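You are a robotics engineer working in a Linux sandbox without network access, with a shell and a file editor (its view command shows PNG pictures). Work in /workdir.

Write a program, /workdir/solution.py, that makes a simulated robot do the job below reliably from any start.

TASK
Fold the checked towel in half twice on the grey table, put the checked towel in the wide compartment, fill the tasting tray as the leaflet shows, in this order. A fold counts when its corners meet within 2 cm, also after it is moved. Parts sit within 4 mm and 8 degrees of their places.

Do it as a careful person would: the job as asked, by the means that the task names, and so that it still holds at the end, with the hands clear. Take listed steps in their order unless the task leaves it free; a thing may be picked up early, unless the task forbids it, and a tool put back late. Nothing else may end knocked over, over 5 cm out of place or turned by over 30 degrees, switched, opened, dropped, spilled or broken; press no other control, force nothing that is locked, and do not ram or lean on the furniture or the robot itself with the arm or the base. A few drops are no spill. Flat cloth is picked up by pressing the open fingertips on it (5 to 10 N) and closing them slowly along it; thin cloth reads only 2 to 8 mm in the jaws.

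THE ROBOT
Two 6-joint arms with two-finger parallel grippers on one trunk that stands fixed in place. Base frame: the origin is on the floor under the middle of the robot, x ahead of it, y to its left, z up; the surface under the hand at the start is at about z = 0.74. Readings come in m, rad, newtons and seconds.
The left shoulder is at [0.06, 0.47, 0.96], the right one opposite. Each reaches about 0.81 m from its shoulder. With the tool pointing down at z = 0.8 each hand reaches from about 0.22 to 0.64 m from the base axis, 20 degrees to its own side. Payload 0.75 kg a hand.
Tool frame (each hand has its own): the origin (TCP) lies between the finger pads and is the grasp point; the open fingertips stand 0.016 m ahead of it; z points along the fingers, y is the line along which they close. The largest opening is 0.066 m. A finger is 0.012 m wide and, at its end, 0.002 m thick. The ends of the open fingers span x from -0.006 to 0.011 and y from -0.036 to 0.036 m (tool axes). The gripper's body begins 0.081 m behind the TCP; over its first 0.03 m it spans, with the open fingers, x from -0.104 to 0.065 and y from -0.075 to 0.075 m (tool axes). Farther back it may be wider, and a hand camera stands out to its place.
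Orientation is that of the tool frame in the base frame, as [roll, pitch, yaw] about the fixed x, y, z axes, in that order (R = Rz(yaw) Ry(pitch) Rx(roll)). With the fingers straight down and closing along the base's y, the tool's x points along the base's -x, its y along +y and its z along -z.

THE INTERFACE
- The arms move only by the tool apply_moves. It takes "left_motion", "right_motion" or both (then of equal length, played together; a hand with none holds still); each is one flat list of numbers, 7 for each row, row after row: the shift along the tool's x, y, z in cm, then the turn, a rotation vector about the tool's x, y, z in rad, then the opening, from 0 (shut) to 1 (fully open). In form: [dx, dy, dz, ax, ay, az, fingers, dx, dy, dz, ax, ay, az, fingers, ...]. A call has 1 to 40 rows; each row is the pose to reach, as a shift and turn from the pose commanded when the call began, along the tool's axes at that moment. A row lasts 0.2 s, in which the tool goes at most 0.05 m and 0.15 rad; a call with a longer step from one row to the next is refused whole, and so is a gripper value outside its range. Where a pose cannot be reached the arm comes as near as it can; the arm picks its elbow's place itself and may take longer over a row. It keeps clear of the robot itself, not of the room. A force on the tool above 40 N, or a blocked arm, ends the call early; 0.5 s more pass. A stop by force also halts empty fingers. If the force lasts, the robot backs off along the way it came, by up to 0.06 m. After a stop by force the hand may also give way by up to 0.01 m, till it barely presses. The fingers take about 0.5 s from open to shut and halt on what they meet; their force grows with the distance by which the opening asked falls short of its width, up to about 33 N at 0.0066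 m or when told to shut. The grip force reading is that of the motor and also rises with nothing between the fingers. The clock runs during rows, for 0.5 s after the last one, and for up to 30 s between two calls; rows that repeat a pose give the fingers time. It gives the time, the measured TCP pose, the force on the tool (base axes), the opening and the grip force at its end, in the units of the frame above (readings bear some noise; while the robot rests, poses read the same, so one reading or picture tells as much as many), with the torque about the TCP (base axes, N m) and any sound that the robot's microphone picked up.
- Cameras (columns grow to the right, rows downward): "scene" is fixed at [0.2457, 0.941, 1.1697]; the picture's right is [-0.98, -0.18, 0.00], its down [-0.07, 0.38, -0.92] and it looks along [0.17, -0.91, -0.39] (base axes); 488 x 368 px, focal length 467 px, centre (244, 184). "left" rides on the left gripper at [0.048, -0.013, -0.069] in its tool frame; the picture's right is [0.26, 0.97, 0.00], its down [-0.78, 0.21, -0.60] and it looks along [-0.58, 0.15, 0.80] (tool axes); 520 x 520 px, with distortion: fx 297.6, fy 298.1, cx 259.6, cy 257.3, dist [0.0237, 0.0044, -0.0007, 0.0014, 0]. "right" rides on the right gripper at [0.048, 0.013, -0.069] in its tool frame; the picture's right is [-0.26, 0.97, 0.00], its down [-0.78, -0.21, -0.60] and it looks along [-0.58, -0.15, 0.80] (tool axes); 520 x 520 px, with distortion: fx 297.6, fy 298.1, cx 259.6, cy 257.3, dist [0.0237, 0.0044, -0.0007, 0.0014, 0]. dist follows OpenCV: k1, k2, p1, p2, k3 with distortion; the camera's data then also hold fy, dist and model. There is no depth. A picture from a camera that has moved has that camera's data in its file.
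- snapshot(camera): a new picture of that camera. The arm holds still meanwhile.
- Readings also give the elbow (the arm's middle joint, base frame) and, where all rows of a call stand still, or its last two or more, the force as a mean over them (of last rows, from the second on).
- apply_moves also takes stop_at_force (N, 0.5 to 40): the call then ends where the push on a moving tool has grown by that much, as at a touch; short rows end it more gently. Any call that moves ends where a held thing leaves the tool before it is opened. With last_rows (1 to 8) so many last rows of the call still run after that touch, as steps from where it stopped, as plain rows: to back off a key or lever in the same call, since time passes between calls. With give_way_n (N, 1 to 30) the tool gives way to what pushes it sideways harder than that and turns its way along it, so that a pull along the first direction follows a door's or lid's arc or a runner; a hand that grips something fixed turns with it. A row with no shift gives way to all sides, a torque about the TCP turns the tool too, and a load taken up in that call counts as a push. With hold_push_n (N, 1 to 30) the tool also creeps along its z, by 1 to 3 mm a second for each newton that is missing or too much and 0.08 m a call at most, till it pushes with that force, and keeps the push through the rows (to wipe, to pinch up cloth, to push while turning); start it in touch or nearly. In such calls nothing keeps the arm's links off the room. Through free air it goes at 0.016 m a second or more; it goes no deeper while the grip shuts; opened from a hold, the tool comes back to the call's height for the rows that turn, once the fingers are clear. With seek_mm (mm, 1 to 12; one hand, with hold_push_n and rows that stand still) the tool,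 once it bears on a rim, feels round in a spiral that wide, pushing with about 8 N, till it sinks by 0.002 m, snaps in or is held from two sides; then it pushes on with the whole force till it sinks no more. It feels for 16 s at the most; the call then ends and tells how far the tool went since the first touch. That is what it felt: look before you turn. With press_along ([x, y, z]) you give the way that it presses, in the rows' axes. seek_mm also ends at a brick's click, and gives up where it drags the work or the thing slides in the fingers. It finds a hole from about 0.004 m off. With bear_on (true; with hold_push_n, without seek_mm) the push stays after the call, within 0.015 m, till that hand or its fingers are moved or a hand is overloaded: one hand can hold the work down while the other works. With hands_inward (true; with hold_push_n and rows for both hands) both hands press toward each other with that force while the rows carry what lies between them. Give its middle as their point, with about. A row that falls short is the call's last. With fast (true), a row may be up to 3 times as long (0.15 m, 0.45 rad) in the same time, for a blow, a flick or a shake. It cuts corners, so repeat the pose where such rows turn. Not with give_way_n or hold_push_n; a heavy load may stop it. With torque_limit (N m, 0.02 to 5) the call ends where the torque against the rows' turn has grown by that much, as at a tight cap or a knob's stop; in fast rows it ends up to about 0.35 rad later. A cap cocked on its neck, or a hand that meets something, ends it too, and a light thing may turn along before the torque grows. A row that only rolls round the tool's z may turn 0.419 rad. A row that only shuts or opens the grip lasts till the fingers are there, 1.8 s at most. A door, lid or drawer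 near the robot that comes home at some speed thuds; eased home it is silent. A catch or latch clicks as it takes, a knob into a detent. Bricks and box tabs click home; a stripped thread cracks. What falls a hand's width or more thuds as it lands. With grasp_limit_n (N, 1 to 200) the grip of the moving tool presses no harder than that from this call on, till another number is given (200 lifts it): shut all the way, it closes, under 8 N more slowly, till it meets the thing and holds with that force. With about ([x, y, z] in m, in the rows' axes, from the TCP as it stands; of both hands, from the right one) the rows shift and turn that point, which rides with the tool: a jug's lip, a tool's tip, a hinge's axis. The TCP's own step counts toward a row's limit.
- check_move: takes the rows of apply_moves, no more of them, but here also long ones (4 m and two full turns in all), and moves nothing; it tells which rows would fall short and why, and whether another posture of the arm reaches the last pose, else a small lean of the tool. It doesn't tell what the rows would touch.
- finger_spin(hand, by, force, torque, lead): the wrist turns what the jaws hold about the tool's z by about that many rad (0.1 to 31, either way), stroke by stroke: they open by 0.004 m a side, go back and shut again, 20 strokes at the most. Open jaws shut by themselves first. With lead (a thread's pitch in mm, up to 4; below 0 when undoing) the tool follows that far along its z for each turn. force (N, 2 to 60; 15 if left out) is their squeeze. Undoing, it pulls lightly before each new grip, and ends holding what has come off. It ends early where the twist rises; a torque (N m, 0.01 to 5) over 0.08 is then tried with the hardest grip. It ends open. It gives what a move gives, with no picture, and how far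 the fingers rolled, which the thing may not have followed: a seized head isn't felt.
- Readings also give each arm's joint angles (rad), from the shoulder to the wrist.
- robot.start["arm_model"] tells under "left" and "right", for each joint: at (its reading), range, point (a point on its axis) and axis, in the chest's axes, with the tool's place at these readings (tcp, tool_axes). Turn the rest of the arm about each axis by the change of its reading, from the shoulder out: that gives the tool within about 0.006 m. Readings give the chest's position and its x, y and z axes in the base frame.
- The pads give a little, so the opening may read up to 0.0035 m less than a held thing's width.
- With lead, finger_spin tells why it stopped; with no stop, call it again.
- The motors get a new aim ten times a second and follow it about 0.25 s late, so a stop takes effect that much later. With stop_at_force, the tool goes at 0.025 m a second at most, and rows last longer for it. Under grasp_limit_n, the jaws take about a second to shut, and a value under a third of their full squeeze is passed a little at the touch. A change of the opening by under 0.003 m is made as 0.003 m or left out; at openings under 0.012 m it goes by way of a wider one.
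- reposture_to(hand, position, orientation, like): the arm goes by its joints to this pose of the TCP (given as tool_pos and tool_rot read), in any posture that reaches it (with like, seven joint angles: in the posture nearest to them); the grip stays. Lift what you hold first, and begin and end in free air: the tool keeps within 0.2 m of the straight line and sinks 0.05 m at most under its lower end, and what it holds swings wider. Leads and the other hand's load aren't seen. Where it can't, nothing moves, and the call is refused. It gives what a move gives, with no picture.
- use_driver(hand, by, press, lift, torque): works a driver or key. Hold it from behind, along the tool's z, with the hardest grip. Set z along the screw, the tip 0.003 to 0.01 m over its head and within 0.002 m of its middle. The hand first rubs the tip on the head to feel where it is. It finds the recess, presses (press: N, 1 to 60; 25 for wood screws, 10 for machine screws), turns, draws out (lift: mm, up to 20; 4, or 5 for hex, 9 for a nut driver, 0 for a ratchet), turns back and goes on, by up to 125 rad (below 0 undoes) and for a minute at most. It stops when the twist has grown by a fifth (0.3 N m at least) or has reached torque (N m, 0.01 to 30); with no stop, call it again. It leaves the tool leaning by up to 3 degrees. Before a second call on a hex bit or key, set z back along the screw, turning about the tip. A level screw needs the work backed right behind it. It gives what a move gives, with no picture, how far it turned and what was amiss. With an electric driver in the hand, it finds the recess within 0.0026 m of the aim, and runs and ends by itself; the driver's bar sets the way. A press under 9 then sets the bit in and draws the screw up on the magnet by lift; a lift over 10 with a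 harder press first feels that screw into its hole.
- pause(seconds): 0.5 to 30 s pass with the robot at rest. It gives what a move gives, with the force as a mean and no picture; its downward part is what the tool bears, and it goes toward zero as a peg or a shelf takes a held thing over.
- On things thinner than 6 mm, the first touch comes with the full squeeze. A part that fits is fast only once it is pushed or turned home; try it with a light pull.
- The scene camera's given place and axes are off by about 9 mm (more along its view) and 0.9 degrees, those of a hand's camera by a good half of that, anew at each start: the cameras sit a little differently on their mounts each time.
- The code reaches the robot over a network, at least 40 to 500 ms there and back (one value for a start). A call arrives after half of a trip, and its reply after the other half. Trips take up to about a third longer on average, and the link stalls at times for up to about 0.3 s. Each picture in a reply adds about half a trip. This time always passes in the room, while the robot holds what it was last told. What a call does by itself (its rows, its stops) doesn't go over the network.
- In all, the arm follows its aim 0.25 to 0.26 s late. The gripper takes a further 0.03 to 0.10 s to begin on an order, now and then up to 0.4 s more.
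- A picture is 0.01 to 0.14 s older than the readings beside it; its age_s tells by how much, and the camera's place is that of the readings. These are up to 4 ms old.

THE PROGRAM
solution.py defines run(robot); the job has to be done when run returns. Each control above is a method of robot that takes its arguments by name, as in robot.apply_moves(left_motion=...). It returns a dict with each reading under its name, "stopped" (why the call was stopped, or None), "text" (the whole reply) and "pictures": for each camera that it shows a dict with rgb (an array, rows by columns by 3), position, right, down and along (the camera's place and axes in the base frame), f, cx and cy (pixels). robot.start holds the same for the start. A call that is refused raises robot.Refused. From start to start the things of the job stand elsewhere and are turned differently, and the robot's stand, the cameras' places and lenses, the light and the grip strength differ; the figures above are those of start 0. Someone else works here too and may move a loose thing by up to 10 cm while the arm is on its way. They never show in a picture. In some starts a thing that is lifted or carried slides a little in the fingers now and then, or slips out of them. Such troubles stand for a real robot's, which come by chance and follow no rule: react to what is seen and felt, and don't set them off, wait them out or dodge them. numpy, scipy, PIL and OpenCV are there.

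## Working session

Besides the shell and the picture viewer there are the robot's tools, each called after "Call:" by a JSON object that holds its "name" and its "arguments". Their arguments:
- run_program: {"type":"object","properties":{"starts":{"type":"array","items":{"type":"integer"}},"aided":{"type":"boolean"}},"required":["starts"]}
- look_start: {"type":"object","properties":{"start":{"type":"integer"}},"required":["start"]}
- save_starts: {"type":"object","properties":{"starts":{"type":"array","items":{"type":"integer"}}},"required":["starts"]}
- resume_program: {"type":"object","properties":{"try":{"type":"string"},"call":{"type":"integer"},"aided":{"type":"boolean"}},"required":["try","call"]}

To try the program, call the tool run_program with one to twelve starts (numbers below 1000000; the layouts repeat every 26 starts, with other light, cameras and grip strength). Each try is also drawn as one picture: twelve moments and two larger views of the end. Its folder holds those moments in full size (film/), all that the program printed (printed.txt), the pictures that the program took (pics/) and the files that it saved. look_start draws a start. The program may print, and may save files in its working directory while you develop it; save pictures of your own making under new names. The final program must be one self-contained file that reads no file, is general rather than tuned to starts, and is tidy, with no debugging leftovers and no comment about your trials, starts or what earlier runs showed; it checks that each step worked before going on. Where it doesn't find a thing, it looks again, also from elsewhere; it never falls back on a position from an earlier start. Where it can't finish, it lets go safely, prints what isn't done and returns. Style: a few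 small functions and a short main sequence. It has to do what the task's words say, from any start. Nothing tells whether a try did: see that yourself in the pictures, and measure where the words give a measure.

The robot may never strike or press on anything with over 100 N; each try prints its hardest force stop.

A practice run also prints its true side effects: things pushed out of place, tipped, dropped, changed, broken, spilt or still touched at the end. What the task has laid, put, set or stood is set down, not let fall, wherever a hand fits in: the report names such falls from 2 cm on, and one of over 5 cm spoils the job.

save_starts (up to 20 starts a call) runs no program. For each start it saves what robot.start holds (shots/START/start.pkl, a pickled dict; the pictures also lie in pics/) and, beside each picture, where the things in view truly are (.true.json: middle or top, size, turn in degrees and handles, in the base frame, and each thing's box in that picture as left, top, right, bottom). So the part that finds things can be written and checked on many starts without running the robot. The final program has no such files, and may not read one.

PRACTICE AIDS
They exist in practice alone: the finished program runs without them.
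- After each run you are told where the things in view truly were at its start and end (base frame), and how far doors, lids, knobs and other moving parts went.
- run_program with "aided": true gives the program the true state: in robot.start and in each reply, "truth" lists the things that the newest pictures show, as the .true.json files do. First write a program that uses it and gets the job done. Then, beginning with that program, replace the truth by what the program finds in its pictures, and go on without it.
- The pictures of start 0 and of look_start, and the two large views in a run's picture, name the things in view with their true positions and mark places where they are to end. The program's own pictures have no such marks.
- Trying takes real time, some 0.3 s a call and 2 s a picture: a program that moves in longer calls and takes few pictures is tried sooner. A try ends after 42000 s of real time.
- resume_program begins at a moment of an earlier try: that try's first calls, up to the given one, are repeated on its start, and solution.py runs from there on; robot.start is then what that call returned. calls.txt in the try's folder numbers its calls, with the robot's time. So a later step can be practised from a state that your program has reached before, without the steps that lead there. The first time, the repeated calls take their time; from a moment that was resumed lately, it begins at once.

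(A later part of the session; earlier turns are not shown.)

```bash
cd /workdir/dev/parts; cat p6_parts.py p7_tray.py p8_hands.py
```

```text
# ---------------------------------------------------------------- finding the parts

FULL, FRONT, BACK = (0, np.pi), (0, 1.2), (np.pi, 1.7)      # middle and half width of an arc, seen from the camera


class Part:
    """A round thing, made of upright cylinders (radius, from, to) and showing arcs (radius, height, which)."""

    def __init__(self, name, colour, cylinders, arcs, grip=None, sides=None):
        self.name, self.colour, self.cylinders, self.arcs = name, colour, np.array(cylinders), arcs
        self.sides = cylinders if sides is None else sides
        self.body = self.cylinders[self.cylinders[:, 0] > 0.01]
        self.grip = grip          # how low the fingertips go to take it, and how wide it is there

    def edges(self, frame, eye):
        """Its edges as they appear from `eye`, with its foot at `frame`."""
        x, y, _ = place(np.linalg.inv(frame), eye)
        facing, edges = np.arctan2(y, x), []
        for radius, z, (middle, half) in self.arcs:
            edges.append(circle([0, 0, z], radius, facing + middle, half))
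        for radius, low, high in self.sides:
            for angle in facing + np.arccos(min(radius / np.hypot(x, y), 0.9)) * np.array([-1, 1]):
                side = radius * np.cos(angle), radius * np.sin(angle)
                edges.append(segment(at(side, low + 0.003), at(side, high - 0.003), int((high - low) / 0.004)))
        return moved(frame, joined(edges))

    def cover(self, view, frame):
        """Mask of the pixels that it hides."""
        mask = np.zeros(view.rgb.shape[:2], np.uint8)
        for radius, low, high in self.cylinders:
            points = place(frame, np.vstack([circle([0, 0, z], radius + 0.002)[0] for z in (low - 0.002, high + 0.002)]))
            if np.all((points - view.camera[:3, 3]) @ view.camera[:3, 2] > 0.01):
                cv2.fillConvexPoly(mask, cv2.convexHull(view.project(points).astype(np.int32)), 1)
        return mask > 0


def circle(centre, radius, middle=0.0, half=np.pi):
    count = int(half * (4 + 300 * radius))
    angles = middle + half * ((np.arange(count) + 0.5) * 2 / count - 1)
    cos, sin = np.cos(angles), np.sin(angles)
    return centre + radius * np.c_[cos, sin, 0 * cos], np.c_[-sin, cos, 0 * cos]


def jar(name, colour):
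    return Part(name, colour, [(0.0218, 0, 0.05)], [(0.0209, 0.0503, FULL), (0.0212, 0.001, FRONT)], (0.029, 0.044),
                sides=[(0.0218, 0, 0.038)])


# colours: hue in degrees, its spread, least and greatest strength
GREEN, WOOD = (160, 38, 0.075, 9), (62, 8, 0.24, 0.62)
POT = Part("pot", GREEN, [(0.0287, 0, 0.06)], [(0.0261, 0.06, FULL), (0.0285, 0.06, BACK), (0.0285, 0.001, FRONT)],
           (0.033, 0.058))
LID = Part("lid", GREEN, [(0.029, 0.005, 0.008), (0.02, 0.008, 0.014), (0.013, 0.014, 0.026)],
           [(0.029, 0.007, (0, 2.4)), (0.013, 0.0255, FULL), (0.0076, 0.0255, FULL), (0.013, 0.0175, FRONT)],
           (0.0185, 0.026), sides=[])
DIPPER = Part("dipper", WOOD, [(0.0105, 0, 0.03), (0.0043, 0.03, 0.088), (0.0058, 0.092, 0.115)],
              [(0.0045, 0.1145, BACK)], (0.094, 0.011), sides=[(0.0043, 0.033, 0.085), (0.0058, 0.093, 0.114)])
STAND = Part("dipper's stand", WOOD, [(0.024, 0, 0.005), (0.016, 0.005, 0.03), (0.005, 0.04, 0.12)],
             [(0.024, 0.0038, (0, 2.0)), (0.016, 0.0305, (0, 2.4))], (0.049, 0.009),
             sides=[(0.0043, 0.039, 0.091), (0.0058, 0.099, 0.12)])
BARE_STAND = Part("empty stand", WOOD, STAND.body, [])
JARS = [jar("pale jar", (77, 8, 0.3, 9)), jar("amber jar", (53, 9, 0.48, 9)), jar("dark jar", (38, 13, 0.11, 0.58))]
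SURE = 0.45               # least score of an outline that counts as found


def tint(logs):
    """Red against green and yellow against blue, as complex numbers."""
    return logs @ np.array([1 + 0.5j, -1 + 0.5j, -1j], np.complex64)


def balance_white(arm, views):
    grid = table_grid((0.3, -0.2), (0.75, 0.5), TABLE, 0.01)
    arm.grey = complex(*np.median(np.vstack([
        tint(view.plan(grid, view.logs))[inside(view.clear(), view.project(grid))].view(np.float32).reshape(-1, 2)
        for view in views if view.arm is arm]), 0))


def coloured(view, colour):
    """How well each pixel matches a colour, from 0 to 1."""
    hue, spread, least, most = colour
    tints = (tint(view.logs) - view.arm.grey) * np.exp(-1j * np.radians(hue))
    ramp = lambda ratio: np.clip(3 * ratio - 2, 0, 1)
    return (ramp(abs(tints) / least) * ramp(most / (abs(tints) + 1e-3))
            / (1 + (np.angle(tints, deg=True) / spread) ** 4)).astype(np.float32)


def outline_scores(views, part, feet):
    """How well the part's colour fills its outline, and only that, if it stands on each of these places."""
    images = [np.dstack([coloured(view, part.colour), np.ones(view.rgb.shape[:2], np.float32)]) * view.clear(3)[..., None]
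              for view in views]
    radii, heights = np.repeat(part.body[:, 0], 2), part.body[:, 1:].ravel()
    likely = sum(view.plan(feet[:, None] + [[0.008, 0, heights.mean()], [-0.008, 0, heights.mean()]], image)
                 for view, image in zip(views, images))[..., 0].max(1) > 0.3
    scores, ways, total = np.zeros(len(feet)), np.exp(2j * np.pi * np.arange(14) / 14), 0
    for view, image in zip(views, images) if likely.any() else ():
        eye = view.camera[:3, 3]
        scales = (eye[2] - TABLE) / (eye[2] - feet[likely, 2:] - heights)
        centres, sizes = flat(eye) + flat(feet[likely, None] - eye) * scales, radii * scales
        outermost = ((centres[..., None] / ways).real + sizes[..., None]).argmax(1)
        rim = np.take_along_axis(centres, outermost, 1) + np.take_along_axis(sizes, outermost, 1) * ways
        middle = rim.mean(1, keepdims=True)
        grid = at_height(np.hstack([middle + size * (rim - middle) for size in (0.5, 0.85, 1.2)]), TABLE)
        total = total + view.plan(grid, image).reshape(len(grid), 3, -1, 2).mean(2)
        scores[likely] = (total[..., 0] / (total[..., 1] + 0.15)) @ [0.4, 0.6, -0.9]
    return scores


def locate(views, parts, feet):
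    """Those of the parts that the pictures show standing on one of these places, with their poses."""
    scores, found = {part: outline_scores(views, part, feet) for part in parts}, {}
    while scores:
        part = max(scores, key=lambda p: scores[p].max())
        own = scores.pop(part)
        if own.max() > SURE:
            found[part] = upright(feet[own.argmax()])
            scores = {other: score * (norm(feet - feet[own.argmax()]) > 0.04) for other, score in scores.items()}
    return found


def fit_part(view, part, frame, reach, lean=0.0, rise=0.0015, mask=None):
    """The part's pose from its edges, within `reach` and `rise` of `frame`; and the share of them that fit."""
    mask, eye = view.clear(3) if mask is None else mask, view.camera[:3, 3]
    cell = norm(frame[:3, 3] - eye) / 150
    steps = lambda span: cell * np.arange(-int(max(span, 0) / cell), int(max(span, 0) / cell) + 1)
    shifts = np.stack(np.meshgrid(steps(reach), steps(reach), steps(2 * rise - 0.003)), -1).reshape(-1, 3)
    start = shifts[view.sweep(part.edges(frame, eye), shifts, mask, 1.5).argmax()]
    pivot = [0, 0, part.cylinders[-1, 2] / 2]
    posed = lambda five: pose(turn([*five[3:], 0]) @ frame[:3, :3], place(frame, pivot) + five[:3], pivot)
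    five, share = view.fit(lambda five: part.edges(posed(five), eye), np.r_[start, 0, 0],
                           [0.003, 0.003, rise] + [lean + 1e-4] * 2, (6, 4, 3, 2), mask)
    return posed(five), share


# ---------------------------------------------------------------- finding the tray

# The tray's frame lies on the table under its middle, with the row of holes along x on its left.
BLOCK, FLOOR, ROW = 0.022, 0.008, 0.1001     # heights of the block with the holes and of their floor; y of the row
HOLES = [(0.1058, 0.0301), (0.0408, 0.0233), (-0.0252, 0.0233), (-0.0911, 0.0233)]      # x and radius
LABELS = [0.008, -0.0582, -0.1243]           # x of the label before each jar's hole


def rectangle(low, high, z):
    corners = [at(corner, z) for corner in (low, (high[0], low[1]), high, (low[0], high[1]))]
    return [segment(one, other, int(norm(other - one) / 0.007)) for one, other in zip(corners, np.roll(corners, 1, 0))]


def tray_edges():
    edges = [circle([x, ROW, BLOCK], radius) for x, radius in HOLES] + rectangle((-0.145, 0.058), (0.145, 0.148), BLOCK)
    for x in LABELS:
        edges += rectangle((x - 0.0075, ROW - 0.0371), (x + 0.0075, ROW + 0.0371), BLOCK)
    return joined(edges)


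def fit_tray(view, tray, reach, mask=None, spread=0.003):
    """The tray's pose from the edges of its block, within `reach` of the one given; and the share that fit."""
    mask, edges = view.clear(3) if mask is None else mask, tray_edges()
    shifts = table_grid((-reach, -reach), (reach + 1e-4, reach + 1e-4), 0, 0.001).reshape(-1, 3)
    start = shifts[view.sweep(moved(tray, edges), shifts, mask, 2.0).argmax()]
    pivot = np.array([np.clip(place(np.linalg.inv(tray), view.tool[:3, 3])[0], -0.1, 0.1), ROW, BLOCK])
    posed = lambda six: pose(turn(six[:3]) @ tray[:3, :3], place(tray, pivot) + six[3:], pivot)
    six, share = view.fit(lambda six: moved(posed(six), edges), np.r_[0, 0, 0, start],
                          [spread, spread, 5 * spread, 0.003, 0.003, 0.002], (8, 6, 4, 3, 2), mask)
    return posed(six), share


def find_tray(views, least=0.55):
    """Search the table's right side for the tray."""
    wood = lambda view: coloured(view, (60, 22, 0.2, 9))
    grid = table_grid((0.1, -0.65), (0.85, 0.0), TABLE + BLOCK, 0.005)
    seen = [view.plan(grid, np.dstack([wood(view), np.ones_like(wood(view))]) * view.clear()[..., None]) for view in views]
    vote = (2 * sum(seen)[..., 0] - sum(seen)[..., 1]) / (sum(seen)[..., 1] + 0.1)
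    best = (-np.inf,)
    for yaw in np.radians(np.arange(-15, 16, 1.5)):
        own = table_grid((-0.18, -0.18), (0.181, 0.181), 0, 0.005) @ turn(yaw * UP)
        beyond = np.maximum(abs(own[..., 0]) - 0.145, own[..., 1] - 0.148)
        model = np.where(beyond < 0, 1.0, -1.0) * (own[..., 1] > 0.06) * (beyond < 0.025)
        score = cv2.filter2D(vote, -1, model, borderType=cv2.BORDER_CONSTANT)
        best = max(best, (score.max(), pose(turn(yaw * UP), at(grid.reshape(-1, 3)[score.argmax()], TABLE))),
                   key=lambda pair: pair[0])
    row = place(best[1], tray_edges()[0])
    shown = sorted(views, key=lambda view: -inside(view.clear(), view.project(row)).mean() / norm(view.camera[:3, 3] - row.mean(0)))
    tray, share = max((fit_tray(view, best[1], 0.012, spread=0.008) for view in shown[:3]), key=lambda pair: pair[1])
    if share < least:
        raise Failed("the tray is not to be seen")
    return levelled(tray, [0, ROW, BLOCK])


def levelled(frame, point):
    """The pose set level on the table, with its `point` staying over the same place."""
    yaw = np.arctan2(frame[1, 0], frame[0, 0])
    return pose(turn(yaw * UP), at(place(frame, point), TABLE + point[2]), point)


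# ---------------------------------------------------------------- handling the parts

HAND = [((-0.025, -0.075, -0.111), (0.025, 0.075, -0.081)), ((-0.104, -0.025, -0.14), (-0.025, 0.025, -0.085)),
        ((0.025, -0.03, -0.1), (0.065, 0.03, -0.063)), ((-0.035, -0.035, -0.25), (0.035, 0.035, -0.111))]
TOES = np.array([[0.0084, 0, 0.0159], [-0.0013, 0, 0.0159]])
BEND = 13                 # degrees by which the wrist stays bent for fine work; a straight one turns wildly
FITS = 0.35               # least share of a part's edges that have to fit


def hand_points(width):
    """Points that fill the hand, in the tool frame: those of its body and those of its fingers."""
    boxes = [np.stack(np.meshgrid(*(np.linspace(a, b, int((b - a) / 0.02) + 2) for a, b in zip(low, high))), -1)
             for low, high in HAND]
    finger = (FINGER_HULL[:, None] + (FINGER_HULL - FINGER_HULL[:, None]) / 2).reshape(-1, 3) + [0, width / 2, 0]
    return np.vstack([box.reshape(-1, 3) for box in boxes]), np.vstack([finger, finger * [1, -1, 1]])


def room(points, things):
    """How near these points come to any of the standing things."""
    least = 1.0
    for part, frame in things.items():
        own = points.reshape(-1, 3) - frame[:3, 3]
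        for radius, _, top in part.cylinders:
            least = min(least, np.maximum(norm(own[:, :2]) - radius, own[:, 2] - top).min())
    return least


def bearing(arm, point):
    """The direction in degrees from the arm's shoulder to a point."""
    return np.angle(flat(point - arm.points[1]), deg=True)


def hold(part, tilt):
    """The part's pose in the frame of a tool that holds it and leans so much."""
    stretched = 0.005 * (tilt > 50 and part in (POT, *JARS))
    tool = pose(aim(tilt), np.zeros(3), TIP - (0.005 if part is LID else 0.011 - stretched) * UP)
    return np.linalg.inv(shifted(tool, (part.grip[0] + stretched - place(tool, TOES)[:, 2].min()) * UP))


def opening_for(part):
    return min(1.0, (part.grip[1] + 0.022) / JAWS)


def backed(tool, by):
    """The pose from which the fingers come in."""
    return shifted(tool, by * unit(UP - 2 * tool[:3, 2]))


def plan_grasp(arm, part, frame, things, tilts):
    """The part's pose, turned to face the hand, and a grip that touches nothing else; the first tilt is best."""
    body, fingers = hand_points(opening_for(part) * JAWS)
    options = []
    for tilt in tilts:
        for swing in range(-75, 76, 15):
            facing = frame @ upright(np.zeros(3), bearing(arm, frame[:3, 3]) + swing)
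            tool = facing @ np.linalg.inv(hold(part, tilt))
            gap = min(room(place(backed(tool, by), np.vstack([body, fingers])), things) for by in (0, 0.025, 0.05))
            gap = min(gap, place(tool, body)[:, 2].min() - TABLE)
            options.append((abs(tilt - tilts[0]) + abs(swing) / 4 + 6000 * max(0.018 - gap, 0), facing, tilt, tool))
    for bend in (BEND, 0):
        for _, facing, tilt, tool in sorted(options, key=lambda option: option[0]):
            if all(arm.reaches(goal, bend) for goal in (tool, backed(tool, 0.06), shifted(tool, 0.045 * UP))):
                return facing, hold(part, tilt)
    raise Failed(f"the {part.name} is out of the {arm.name} hand's reach")


def checked(reply):
    if reply["stopped"]:
        raise Failed(reply["stopped"])


def travel(arm, goal, things, opening=None, within=None):
    """Take the hand and what it holds over the things to a pose."""
    points = np.vstack(hand_points(JAWS))
    if arm.load:
        rings = [circle([0, 0, z], radius * size)[0] for radius, z, _ in arm.load.cylinders for size in (0.3, 1)]
        points = np.vstack([points, place(arm.grip, np.vstack(rings))])
    best, floor = (-np.inf,), min(max(place(end, points)[:, 2].min() for end in (arm.goal, goal)) - 0.004, TABLE + 0.035)
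    for level in max(arm.goal[2, 3], goal[2, 3]) + np.arange(0, 0.17, 0.02):
        raised = [arm.nearest(shifted(end, (level - end[2, 3]) * UP)) for end in (arm.goal, goal)]
        across = arm.swing(*raised, step=0.018)[len(arm.swing(raised[0], step=0.018)) - 1:]
        swept = np.array([place(arm.forward(joints)[0], points) for joints in across])
        gap = min(room(swept, things), swept[..., 2].min() - floor + 0.015)
        best = max(best, (gap, raised), key=lambda pair: pair[0])
        if gap > 0.015:
            break
    path = arm.swing(*best[1], goal) + [goal]
    checked(play({arm: path}, {arm: [arm.opening if opening is None else opening] * len(path)}))
    if within and distance(arm.tool, goal) > within:
        checked(move({arm: goal}, within=within))


def free_pixels(view, things):
    """Mask of the pixels that neither the fingers nor these things hide."""
    mask = view.clear(3)
    for part, frame in things.items():
        mask &= ~part.cover(view, frame)
    return mask


def close_on(arm, part, frame, grip, lean=0.0):
    """From where the part is in view, go in on it and shut the fingers; `grip` is its pose in the hand to be."""
    for by, reach, within in ((0.02, 0.012, None), (0, 0.003, 0.002)):
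        view = arm.look()
        seen, share = fit_part(view, part, frame, reach, lean, 0.004 if lean else 0.0015)
        trace("close", view, part, frame, seen, share)
        if share < FITS:
            raise Failed(f"the {part.name} is not where it was seen")
        frame = seen
        checked(move({arm: backed(frame @ np.linalg.inv(grip), by)}, step=0.014, within=within))
    rub({arm: [*np.linspace(arm.opening, part.grip[1] / JAWS - 0.06, 4)[1:], 0, 0]})
    trace("shut", arm.width, arm.squeeze, arm.force)
    if abs(arm.width - part.grip[1] + 0.001) > 0.006:
        raise Failed(f"the fingers missed the {part.name}")
    arm.load, arm.grip = part, np.linalg.inv(arm.tool) @ frame


def check_grip(arm):
    """Find how the part sits in the hand. Gives the picture."""
    view = arm.look()
    for reach, lean, rise in ((0.003, 0.03, 0.003), (0.006, 0.1, 0.007)):
        frame, share = fit_part(view, arm.load, view.tool @ arm.grip, reach, lean, rise)
        trace("held", view, arm.load, view.tool @ arm.grip, frame, share)
        if share > 0.5:
            arm.grip = np.linalg.inv(view.tool) @ frame
            break
    return view


def holding(arm, frame):
    """The pose of the hand that brings the part in it to this one."""
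    return frame @ np.linalg.inv(arm.grip)


def load_offset(arm, frame):
    """How far the part in the hand is from this pose."""
    return (arm.tool @ arm.grip - frame)[:3, 3]


def take(arm, part, things, tilts):
    """Take a part and lift it a little. Where that fails, its place is no longer known."""
    was = things.pop(part)
    frame, grip = plan_grasp(arm, part, was, things, tilts)
    travel(arm, backed(frame @ np.linalg.inv(grip), 0.06), {**things, part: was}, opening_for(part))
    close_on(arm, part, frame, grip, 0.05 * (was[2, 2] < 1))
    if part is STAND:
        things[BARE_STAND] = was
        arm.load, arm.grip = DIPPER, arm.grip @ upright(0.006 * UP)
    checked(move({arm: shifted(arm.goal, (0.036 if part is STAND else 0.015) * UP)}, step=0.012))


def let_go(arm, away):
    """Open the fingers and take the hand off the part to a pose."""
    rub({arm: np.linspace(arm.width / JAWS, opening_for(arm.load), 4)[1:]})
    arm.load = None
    checked(move({arm: arm.nearest(away)}, step=0.025))


def set_down(arm, foot, things):
    """Stand the part in the hand on the table."""
    frames = [upright(foot, bearing(arm, foot) + swing) for swing in (0, -15, -30, -45)]
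    frame = next((f for f in frames if all(arm.reaches(backed(holding(arm, f), by), BEND) for by in (0, 0.06))), frames[0])
    travel(arm, holding(arm, shifted(frame, 0.012 * UP)), things)
    checked(move({arm: holding(arm, shifted(frame, -0.002 * UP))}, step=0.007, free=False))
    things[arm.load] = upright(at(foot + load_offset(arm, frame), foot[2]))
    trace("set", load_offset(arm, frame), arm.force)
    let_go(arm, backed(arm.goal, 0.06))


def aimed(arm, frame, height):
    """The hand's pose for the part at this height over a pose; a little short, as a sinking hand tips forward."""
    return holding(arm, shifted(frame, height * UP + 0.001 * unit(at(arm.points[1] - frame[:3, 3], 0))))


def hover(arm, frame):
    """Bring the part in the hand to just over a pose; coming down in steps keeps the joints from turning back."""
    for height in (0.016, 0.010, 0.006, 0.0045, 0.003):
        checked(move({arm: aimed(arm, frame, height)}, step=0.012))
        trace("over", load_offset(arm, frame), arm.force)
        if height < 0.01 and abs(flat((arm.tool - arm.goal)[:3, 3])) < 0.0008:
            break


def enter(arm, mouth, depth):
    """Lower the part in the hand some way into an opening, or over a peg; it feels its way if it meets the rim."""
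    hover(arm, mouth)
    checked(move({arm: aimed(arm, mouth, -depth)}, step=0.005, free=False))
    trace("in", load_offset(arm, mouth), arm.force)
    if load_offset(arm, mouth)[2] > -0.004 and arm.load is not LID:
        rub({arm: [0] * 3}, hold_push_n=5, press_along=list(-arm.tool[2, :3]), seek_mm=4)
        arm.sync()
        trace("seek", load_offset(arm, mouth), arm.force)
    if load_offset(arm, mouth)[2] > -0.004:
        raise Failed(f"the {arm.load.name} has met a rim")


def settle(arm, seat, within):
    """Lower the part in the hand on its seat, easing it back if it wedges."""
    target = seat
    for _ in range(3):
        if load_offset(arm, seat)[2] < 0.003:
            break
        checked(move({arm: aimed(arm, target, -0.002)}, step=0.006, free=False))
        trace("down", load_offset(arm, seat), arm.force)
        target = shifted(target, -at(0.7 * load_offset(arm, seat), 0.001))
    if load_offset(arm, seat)[2] > within:
        raise Failed(f"the {arm.load.name} does not go home")
```

```bash
cd /workdir/dev/parts; cat p9_fill.py devlog.py devcloth.py exp30.py exp32.py; grep -n "trace\|DEV" p*.py | wc -l
```

```text
# ---------------------------------------------------------------- filling the tray

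LEAFLET = [POT, DIPPER, LID, *JARS]       # the order of the leaflet's steps
SEATS = {POT: (0, 0), DIPPER: (0, 0.005), LID: (0, 0.053), JARS[0]: (1, 0), JARS[1]: (2, 0), JARS[2]: (3, 0)}
TILTS = [15, 20, 10, 5, 0, 25, 30, 35, 40, 45, 50, 55, 60, 65]


class Scene:
    """Where the tray and the things are, as far as that is known."""

    def __init__(self, tray):
        self.tray, self.things, self.seated = tray, {}, []
        self.last_seen = np.array([0.35, 0.5, TABLE])       # where the part that is being worked on last was

    def seat(self, part):
        """The part's pose when it is in its place: its hole, and its height above that hole's floor."""
        hole, height = SEATS[part]
        return upright(place(self.tray, [HOLES[hole][0], ROW, FLOOR + height]))

    def shows(self, part):
        """The thing by which the part can be taken, if its place is known: itself, or the dipper's stand."""
        return next((thing for thing in ([DIPPER, STAND] if part is DIPPER else [part]) if thing in self.things), None)

    def shift_tray(self, tray):
        for part in self.seated:
            self.things[part] = upright(place(tray @ np.linalg.inv(self.tray), self.things[part][:3, 3]))
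        self.tray = tray

    def places(self, low, high):
        """The places on this stretch of the table, or on the tray, where something may stand."""
        feet = table_grid(low, high, TABLE, 0.005).reshape(-1, 3)
        own = place(np.linalg.inv(self.tray), feet)
        in_hole = np.min([abs(flat(own) - x - 1j * ROW) for x, _ in HOLES], 0) < 0.005
        feet[:, 2] += np.where((own[:, 1] > 0.058) & ~in_hole, BLOCK, FLOOR) * (abs(own[:, :2]).max(1) < 0.146)
        return feet

    def middle(self, part):
        """A free place that both hands reach."""
        others = {other: frame for other, frame in self.things.items() if other is not part}
        spots = [np.array([min(self.tray[0, 3] - 0.05, 0.40) + ahead, -0.01, TABLE]) for ahead in (0, 0.05, -0.05)]
        return max(spots, key=lambda spot: min(room(spot, others), 0.1))


def park(arm, things):
    travel(arm, pose(aim(10, -30 * arm.side), np.array([0.38, 0.27 * arm.side, 0.93])), things, 1.0)


def look_over(arm, scene):
    """Look over the arm's side of the table from several places, and note the things that stand there."""
    stations = (((-15, 0, 0.31, 0.33), (0, -30, 0.42, 0.42), (-5, -10, 0.52, 0.3)) if arm.side > 0 else
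                ((-5, 30, 0.33, -0.08), (-10, 60, 0.42, -0.36), (-15, 0, 0.33, -0.26)))
    x, y, _ = scene.last_seen
    views = []
    for tilt, heading, x, y in [(-20, 0, np.clip(x - 0.06, 0.28, 0.5), y)] * int(y * arm.side > 0) + list(stations):
        travel(arm, arm.nearest(pose(aim(tilt, heading), np.array([x, y, 0.98]))), scene.things, 1.0)
        views.append(arm.look())
    feet = scene.places(*(((0.18, 0.06), (0.88, 0.62)) if arm.side > 0 else ((0.2, -0.56), (0.7, 0.12))))
    for part in scene.seated:
        feet = feet[norm(feet - scene.things[part][:3, 3]) > 0.03]
    wanted = [part for part in (POT, LID, *JARS, STAND) if part not in scene.seated]
    if arm.side < 0:
        wanted = [part for part in wanted if part not in (STAND, *scene.things)]
    scene.things.update(locate(views, wanted, feet))
    trace("looked", arm.name, [(p.name[:5], np.round(1000 * f[:2, 3]).astype(int).tolist()) for p, f in scene.things.items()])


def look_for_tray(arm, scene):
    """Find the tray anew, with the hand turned as it is."""
    views = []
    for aside in (0.1, 0, -0.1):
        travel(arm, arm.nearest(pose(arm.goal[:3, :3], place(scene.tray, [-0.13, ROW + aside, 0.2]))), scene.things)
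        views.append(arm.look())
    scene.shift_tray(find_tray(views, 0.4))


def hand_over(left, right, scene):
    """Pass the dipper from the left hand to the right."""
    travel(left, holding(left, upright(scene.middle(DIPPER) + 0.025 * UP, -90)), scene.things)
    check_grip(left)
    frame, grip = left.tool @ left.grip @ upright(np.zeros(3), 180), hold(DIPPER, 25)
    travel(right, backed(frame @ np.linalg.inv(grip), 0.05), scene.things, opening_for(DIPPER))
    close_on(right, DIPPER, frame, grip, 0.03)
    let_go(left, shifted(left.goal, np.array([0, 0.07, 0.01])))


def sight(arm, scene, base, offset, hidden):
    """Hold the load at this offset from `base`. Gives a picture, and what the load and `hidden` leave free of it."""
    travel(arm, arm.nearest(holding(arm, shifted(base, np.array(offset)))), scene.things)
    view = check_grip(arm)
    return view, free_pixels(view, {**hidden, arm.load: view.tool @ arm.grip})


def into_hole(arm, scene):
    """Stand the pot or a jar in its hole."""
    for offset, reach in (((0, 0.05, 0.035), 0.01), ((0, 0, 0.04), 0.002)):
        view, mask = sight(arm, scene, scene.seat(arm.load), offset, scene.things)
        tray, share = fit_tray(view, scene.tray, reach, mask)
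        trace("sight", view, None, scene.tray, tray, share)
        if share < 0.45:
            look_for_tray(arm, scene)
            raise Failed("the tray is not where it was seen")
        scene.shift_tray(tray)
    enter(arm, shifted(scene.seat(arm.load), (BLOCK - FLOOR) * UP), 0.009)
    settle(arm, scene.seat(arm.load), 0.006)


def into_pot(arm, scene):
    """Stand the dipper in the pot's socket."""
    shares = []
    for offset in ((0, 0.05, 0.085), (0, 0, 0.08)):
        view, mask = sight(arm, scene, scene.things[POT], offset, {})
        pot, share = fit_part(view, POT, scene.things[POT], 0.006, mask=mask)
        trace("sight", view, POT, scene.things[POT], pot, share)
        shares.append(share)
        if share > 0.57:
            scene.things[POT] = upright(pot[:3, 3])
    if max(shares) <= 0.45:
        look_for_tray(arm, scene)
        raise Failed("the pot is not where it was put")
    seat = shifted(scene.things[POT], SEATS[DIPPER][1] * UP)
    hover(arm, shifted(seat, 0.012 * UP))
    settle(arm, seat, 0.009)


def onto_pot(arm, scene):
    """Thread the lid over the dipper and set it on the pot."""
    view, mask = sight(arm, scene, scene.things[DIPPER], (0, 0.05, 0.135), {})
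    dipper, share = fit_part(view, DIPPER, scene.things[DIPPER], 0.003, 0.03, mask=mask)
    trace("sight", view, DIPPER, scene.things[DIPPER], dipper, share)
    if share < 0.5:
        scene.seated.remove(DIPPER)
        scene.last_seen = scene.things.pop(DIPPER)[:3, 3]
        raise Failed("the dipper does not stand upright")
    pot, share = fit_part(view, POT, scene.things[POT], 0.003, mask=mask & ~DIPPER.cover(view, dipper))
    seat = upright((pot if share > 0.45 else scene.things[POT])[:3, 3] + SEATS[LID][1] * UP)
    enter(arm, upright(place(dipper, [0, 0, 0.115])), 0.012)
    for _ in range(6):
        hover(arm, shifted(seat, 0.005 * UP))
        checked(move({arm: aimed(arm, seat, -0.002)}, step=0.006, free=False))
        trace("down", load_offset(arm, seat), arm.force)
        if load_offset(arm, seat)[2] < 0.0042:
            return
        seat = shifted(seat, -0.4 * at(load_offset(arm, seat), 0))
    raise Failed("the lid does not go home")


def leaning_poses(part, seat):
    """The ways in which a part may lean in its place: the dipper on the pot's rim, the others caught on an edge."""
    leans, count = (((0.43, 0.003, 0.002), (0.58, 0.01, 0.009)), 24) if part is DIPPER else (((0.3, 0, 0.004),), 8)
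    return [pose(turn(at_height(tilt * 1j * way, 0)), seat[:3, 3] + at_height(-back * way, rise))
            for tilt, back, rise in leans for way in np.exp(2j * np.pi * np.arange(count) / count)]


def inspect(arm, part, scene):
    """Look whether the part sits in its place; if it leans there instead, note how."""
    seat, views = scene.seat(part), []
    for aside in (0, 0.06) if part is DIPPER else (0,):
        station = shifted(seat @ np.linalg.inv(hold(part, 20)), np.array([0, aside, 0.07]))
        if distance(arm.goal, station) > 0.04:
            travel(arm, arm.nearest(station), {**scene.things, part: seat}, 1.0)
        views.append(arm.look())
    fits = [fit_part(view, part, seat, 0.004, 0.03, 0.004) for view in views]
    for view, fit in zip(views, fits): trace("seated", view, part, seat, *fit)
    within = [0.007] * 3 if part is DIPPER else [0.0045, 0.0045, 0.006]
    if all(share > (0.4 if part is LID else 0.5) and np.all(abs(frame - seat)[:3, 3] < within) for frame, share in fits):
        scene.things[part] = seat
        scene.seated.append(part)
        trace("done", part)
        return
    fits = max(([fit_part(view, part, lean, 0.004, 0.05, 0.003) for view in views]
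                for lean in [seat, *leaning_poses(part, seat)]), key=lambda fits: sum(share for _, share in fits))
    trace("leaning", views[0], part, seat, *fits[0])
    if fits[0][1] > 0.5:
        scene.things[part] = fits[0][0]


def search(arms, part, scene):
    """Look for a part: in its place if it last was near there, then on both sides of the table."""
    if abs(flat(scene.last_seen - scene.seat(part)[:3, 3])) < 0.06:
        inspect(arms[1], part, scene)
    for arm in sorted(arms, key=lambda arm: -arm.side * scene.last_seen[1]):
        if not scene.shows(part):
            look_over(arm, scene)
            park(arm, scene.things)
    if not scene.shows(part):
        raise Failed(f"the {part.name} is not to be found")


def advance(arms, part, scene):
    """Do the next thing that brings the part nearer to its place."""
    (left, right), thing = arms, scene.shows(part)
    if left.load:
        hand_over(left, right, scene) if left.load is DIPPER else set_down(left, scene.middle(left.load), scene.things)
        park(left, scene.things)
    elif right.load is part:
        {DIPPER: into_pot, LID: onto_pot}.get(part, into_hole)(right, scene)
        let_go(right, shifted(right.tool, 0.07 * UP))
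        scene.last_seen = scene.seat(part)[:3, 3]
        inspect(right, part, scene)
        if part not in scene.seated:
            raise Failed(f"the {part.name} does not sit in its place")
    elif right.load:
        set_down(right, scene.middle(right.load), scene.things)
    elif not thing:
        search(arms, part, scene)
    else:
        scene.last_seen = scene.things[thing][:3, 3]
        if scene.last_seen[1] < 0.04 and thing is not STAND:
            take(right, thing, scene.things, [10, 15, 20, 25, 30, 40] if part in JARS else [20, 15, 25, 30, 40])
        else:
            if right.goal[1, 3] > -0.2:
                park(right, scene.things)
            take(left, thing, scene.things, [65, 70, 60] if part is DIPPER else TILTS)


def recover(arms, scene):
    """After a mishap: note a part that was lost, and draw the hands up."""
    for arm in arms:
        if arm.load and arm.width < 0.5 * arm.load.grip[1] - 0.002:
            scene.last_seen, arm.load = arm.tip, None
    for arm in sorted(arms, key=lambda arm: arm.load is not None):
        if arm.tip[2] < TABLE + 0.17:
            if not arm.load:
                rub({arm: np.linspace(arm.width / JAWS, max(arm.opening, 0.5), 4)[1:]})
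            move({arm: arm.nearest(shifted(arm.goal, 0.08 * UP) if arm.load else backed(arm.goal, 0.07))}, step=0.02)


def fill_tray(arms, scene):
    mishaps = 0
    while len(scene.seated) < len(LEAFLET):
        try:
            advance(arms, next(part for part in LEAFLET if part not in scene.seated), scene)
        except Failed as trouble:
            trace("FAIL", str(trouble))
            mishaps += 1
            if mishaps > 8:
                raise
            recover(arms, scene)


# ---- DEV ONLY
import pickle, time
LOG = []
class Logged:
    def __init__(s, robot):
        s.r = robot; s.start = robot.start; s.Refused = robot.Refused; s.last = robot.start; s.truth = robot.start.get('truth'); s.n = 0; s.part = POT
        LOG.append(('start', robot.start))
    def __getattr__(s, name):
        def call(**kw):
            s.n += 1
            r = getattr(s.r, name)(**kw)
            if r.get('truth'): s.truth = r['truth'] + [t for t in s.truth or [] if t['name'] not in [u['name'] for u in r['truth']]]
            if 'time' in r: s.last = r
            LOG.append((name, kw, r, s.n))
            return r
        return call
    def thing(s, name):
        for t in s.truth or []:
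            if t['name'] == name: return t
OUT = open('out.txt', 'w')
def note(*a):
    with np.printoptions(precision=4, suppress=True, linewidth=200): print(*a, file=OUT, flush=True)
def keep(tag, obj): LOG.append(('keep', tag, obj))
def dump(): pickle.dump(LOG, open('log.pkl', 'wb'))
ROBOT = []
NAMES = {'pot':'honey pot','lid':'pot lid','dipper':'honey dipper',"dipper's stand":'honey dipper','empty stand':'dipper stand','pale jar':'pale honey jar','amber jar':'amber honey jar','dark jar':'dark honey jar'}
def mm(v): return np.round(1000*np.asarray(v), 1).tolist()
def trace(tag, *a):
    r = ROBOT[0]
    if tag in ('done', 'FAIL'):
        if tag == 'done': r.part = LEAFLET[min(LEAFLET.index(a[0])+1, 5)]
        r.snapshot(camera='scene'); keep(tag, 0); part = a[0] if tag == 'done' else getattr(r, 'part', POT); t = r.thing(NAMES[part.name])
        note(tag, part.name if tag == 'done' else a[0], r.n, r.last['time'], t and (mm(t['centre']), t.get('tilt')))
    elif a and isinstance(a[0], View):
        v, part, before, after, share = a[:5]
        LOG.append(('keep', 'fit', dict(tag=tag, n=r.n, part=part and part.name, before=before, after=after, share=share, camera=v.camera, tool=v.tool, arm=v.arm.name)))
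        pt = [0, 0, .115] if part is DIPPER and tag == 'sight' else [0, 0, 0] if part else [0, ROW, BLOCK]
        note('  ', tag, v.arm.name[0], r.n, 'd', mm(place(after, pt)-place(before, pt)), 'lean', np.round(np.degrees(after[:2, 2]), 1).tolist(), '%.2f' % share)
    else: note('  ', tag, r.n, *[mm(x) if isinstance(x, np.ndarray) and abs(x).max() < .2 else np.round(x, 1).tolist() if isinstance(x, np.ndarray) else x for x in a])
parts_trace = trace
def trace(tag, *a):
    r = ROBOT[0]; corners = lambda: np.array(r.thing('checked towel')['own_corners'])
    if not r.truth and tag in ('calib', 'see'): return note('  ', tag, *([] if tag == 'calib' else np.round(a, 3)))
    if tag == 'calib':
        keep('calib', {x.name: (x.offsets, x.remount) for x in a[0]})
        r.gauge = np.mean(a[1](np.array([0,.3,.3+.4j,.4j])) - flat(corners())); keep('gauge', r.gauge); note('gauge', np.round(r.gauge, 4))
    elif tag == 'see':
        k, c, way, q = a; keep('see', a); note('  see', k, np.round(1000*(c - r.gauge - flat(corners())[k])), round(degrees(way)), round(float(q), 2))
    elif tag in ('fold1', 'top', 'down', 'fold2', 'twisted', 'probe', 'laid', 'lift', 'over', 'in', 'end', 'shed', 'combed') and not (tag in ('down', 'over', 'in') and len(a) == 2):
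        r.snapshot(camera='scene')
        if not r.truth: return keep(tag, 0), note(tag, r.n)
        c = corners(); keep(tag, c); t = r.thing('checked towel')
        note(tag, r.last['time'], 'n', r.n, *map(mm, a), 'top', t['top_z'], 'open', t['lies_open'], 'gaps |', (c*1000).astype(int).tolist())
    else: parts_trace(tag, *a)
VARS = {s: dict(sforce=12) for s in (3, 9, 11, 14, 18, 20)}
final_run = run
def run(robot):
    sid = start_id(robot); robot = Logged(robot); ROBOT[:] = [robot]
    P.update(VARS.get(sid, {})); note(sid, P['sforce'])
    try:
        final_run(robot)
    except Exception as e:
        import traceback; note(traceback.format_exc()[-600:])
    finally:
        dump()
A = dict(force=14, sforce=15)
B = dict(force=14, sforce=15, spine=(.047, .0048, 1, 15, 0))
VARS = {**{s: A for s in (3, 13, 21, 17, 16, 8)}, **{s: B for s in (9, 14, 5, 20, 23, 25)}}
def run(robot):
    sid = start_id(robot); robot = Logged(robot); ROBOT[:] = [robot]
    P.update(VARS.get(sid, {})); note(sid, VARS.get(sid))
    try:
        put_away_towel(both_arms(robot))
    except Exception as e:
        import traceback; note(traceback.format_exc()[-300:])
    finally:
        dump()
36
```

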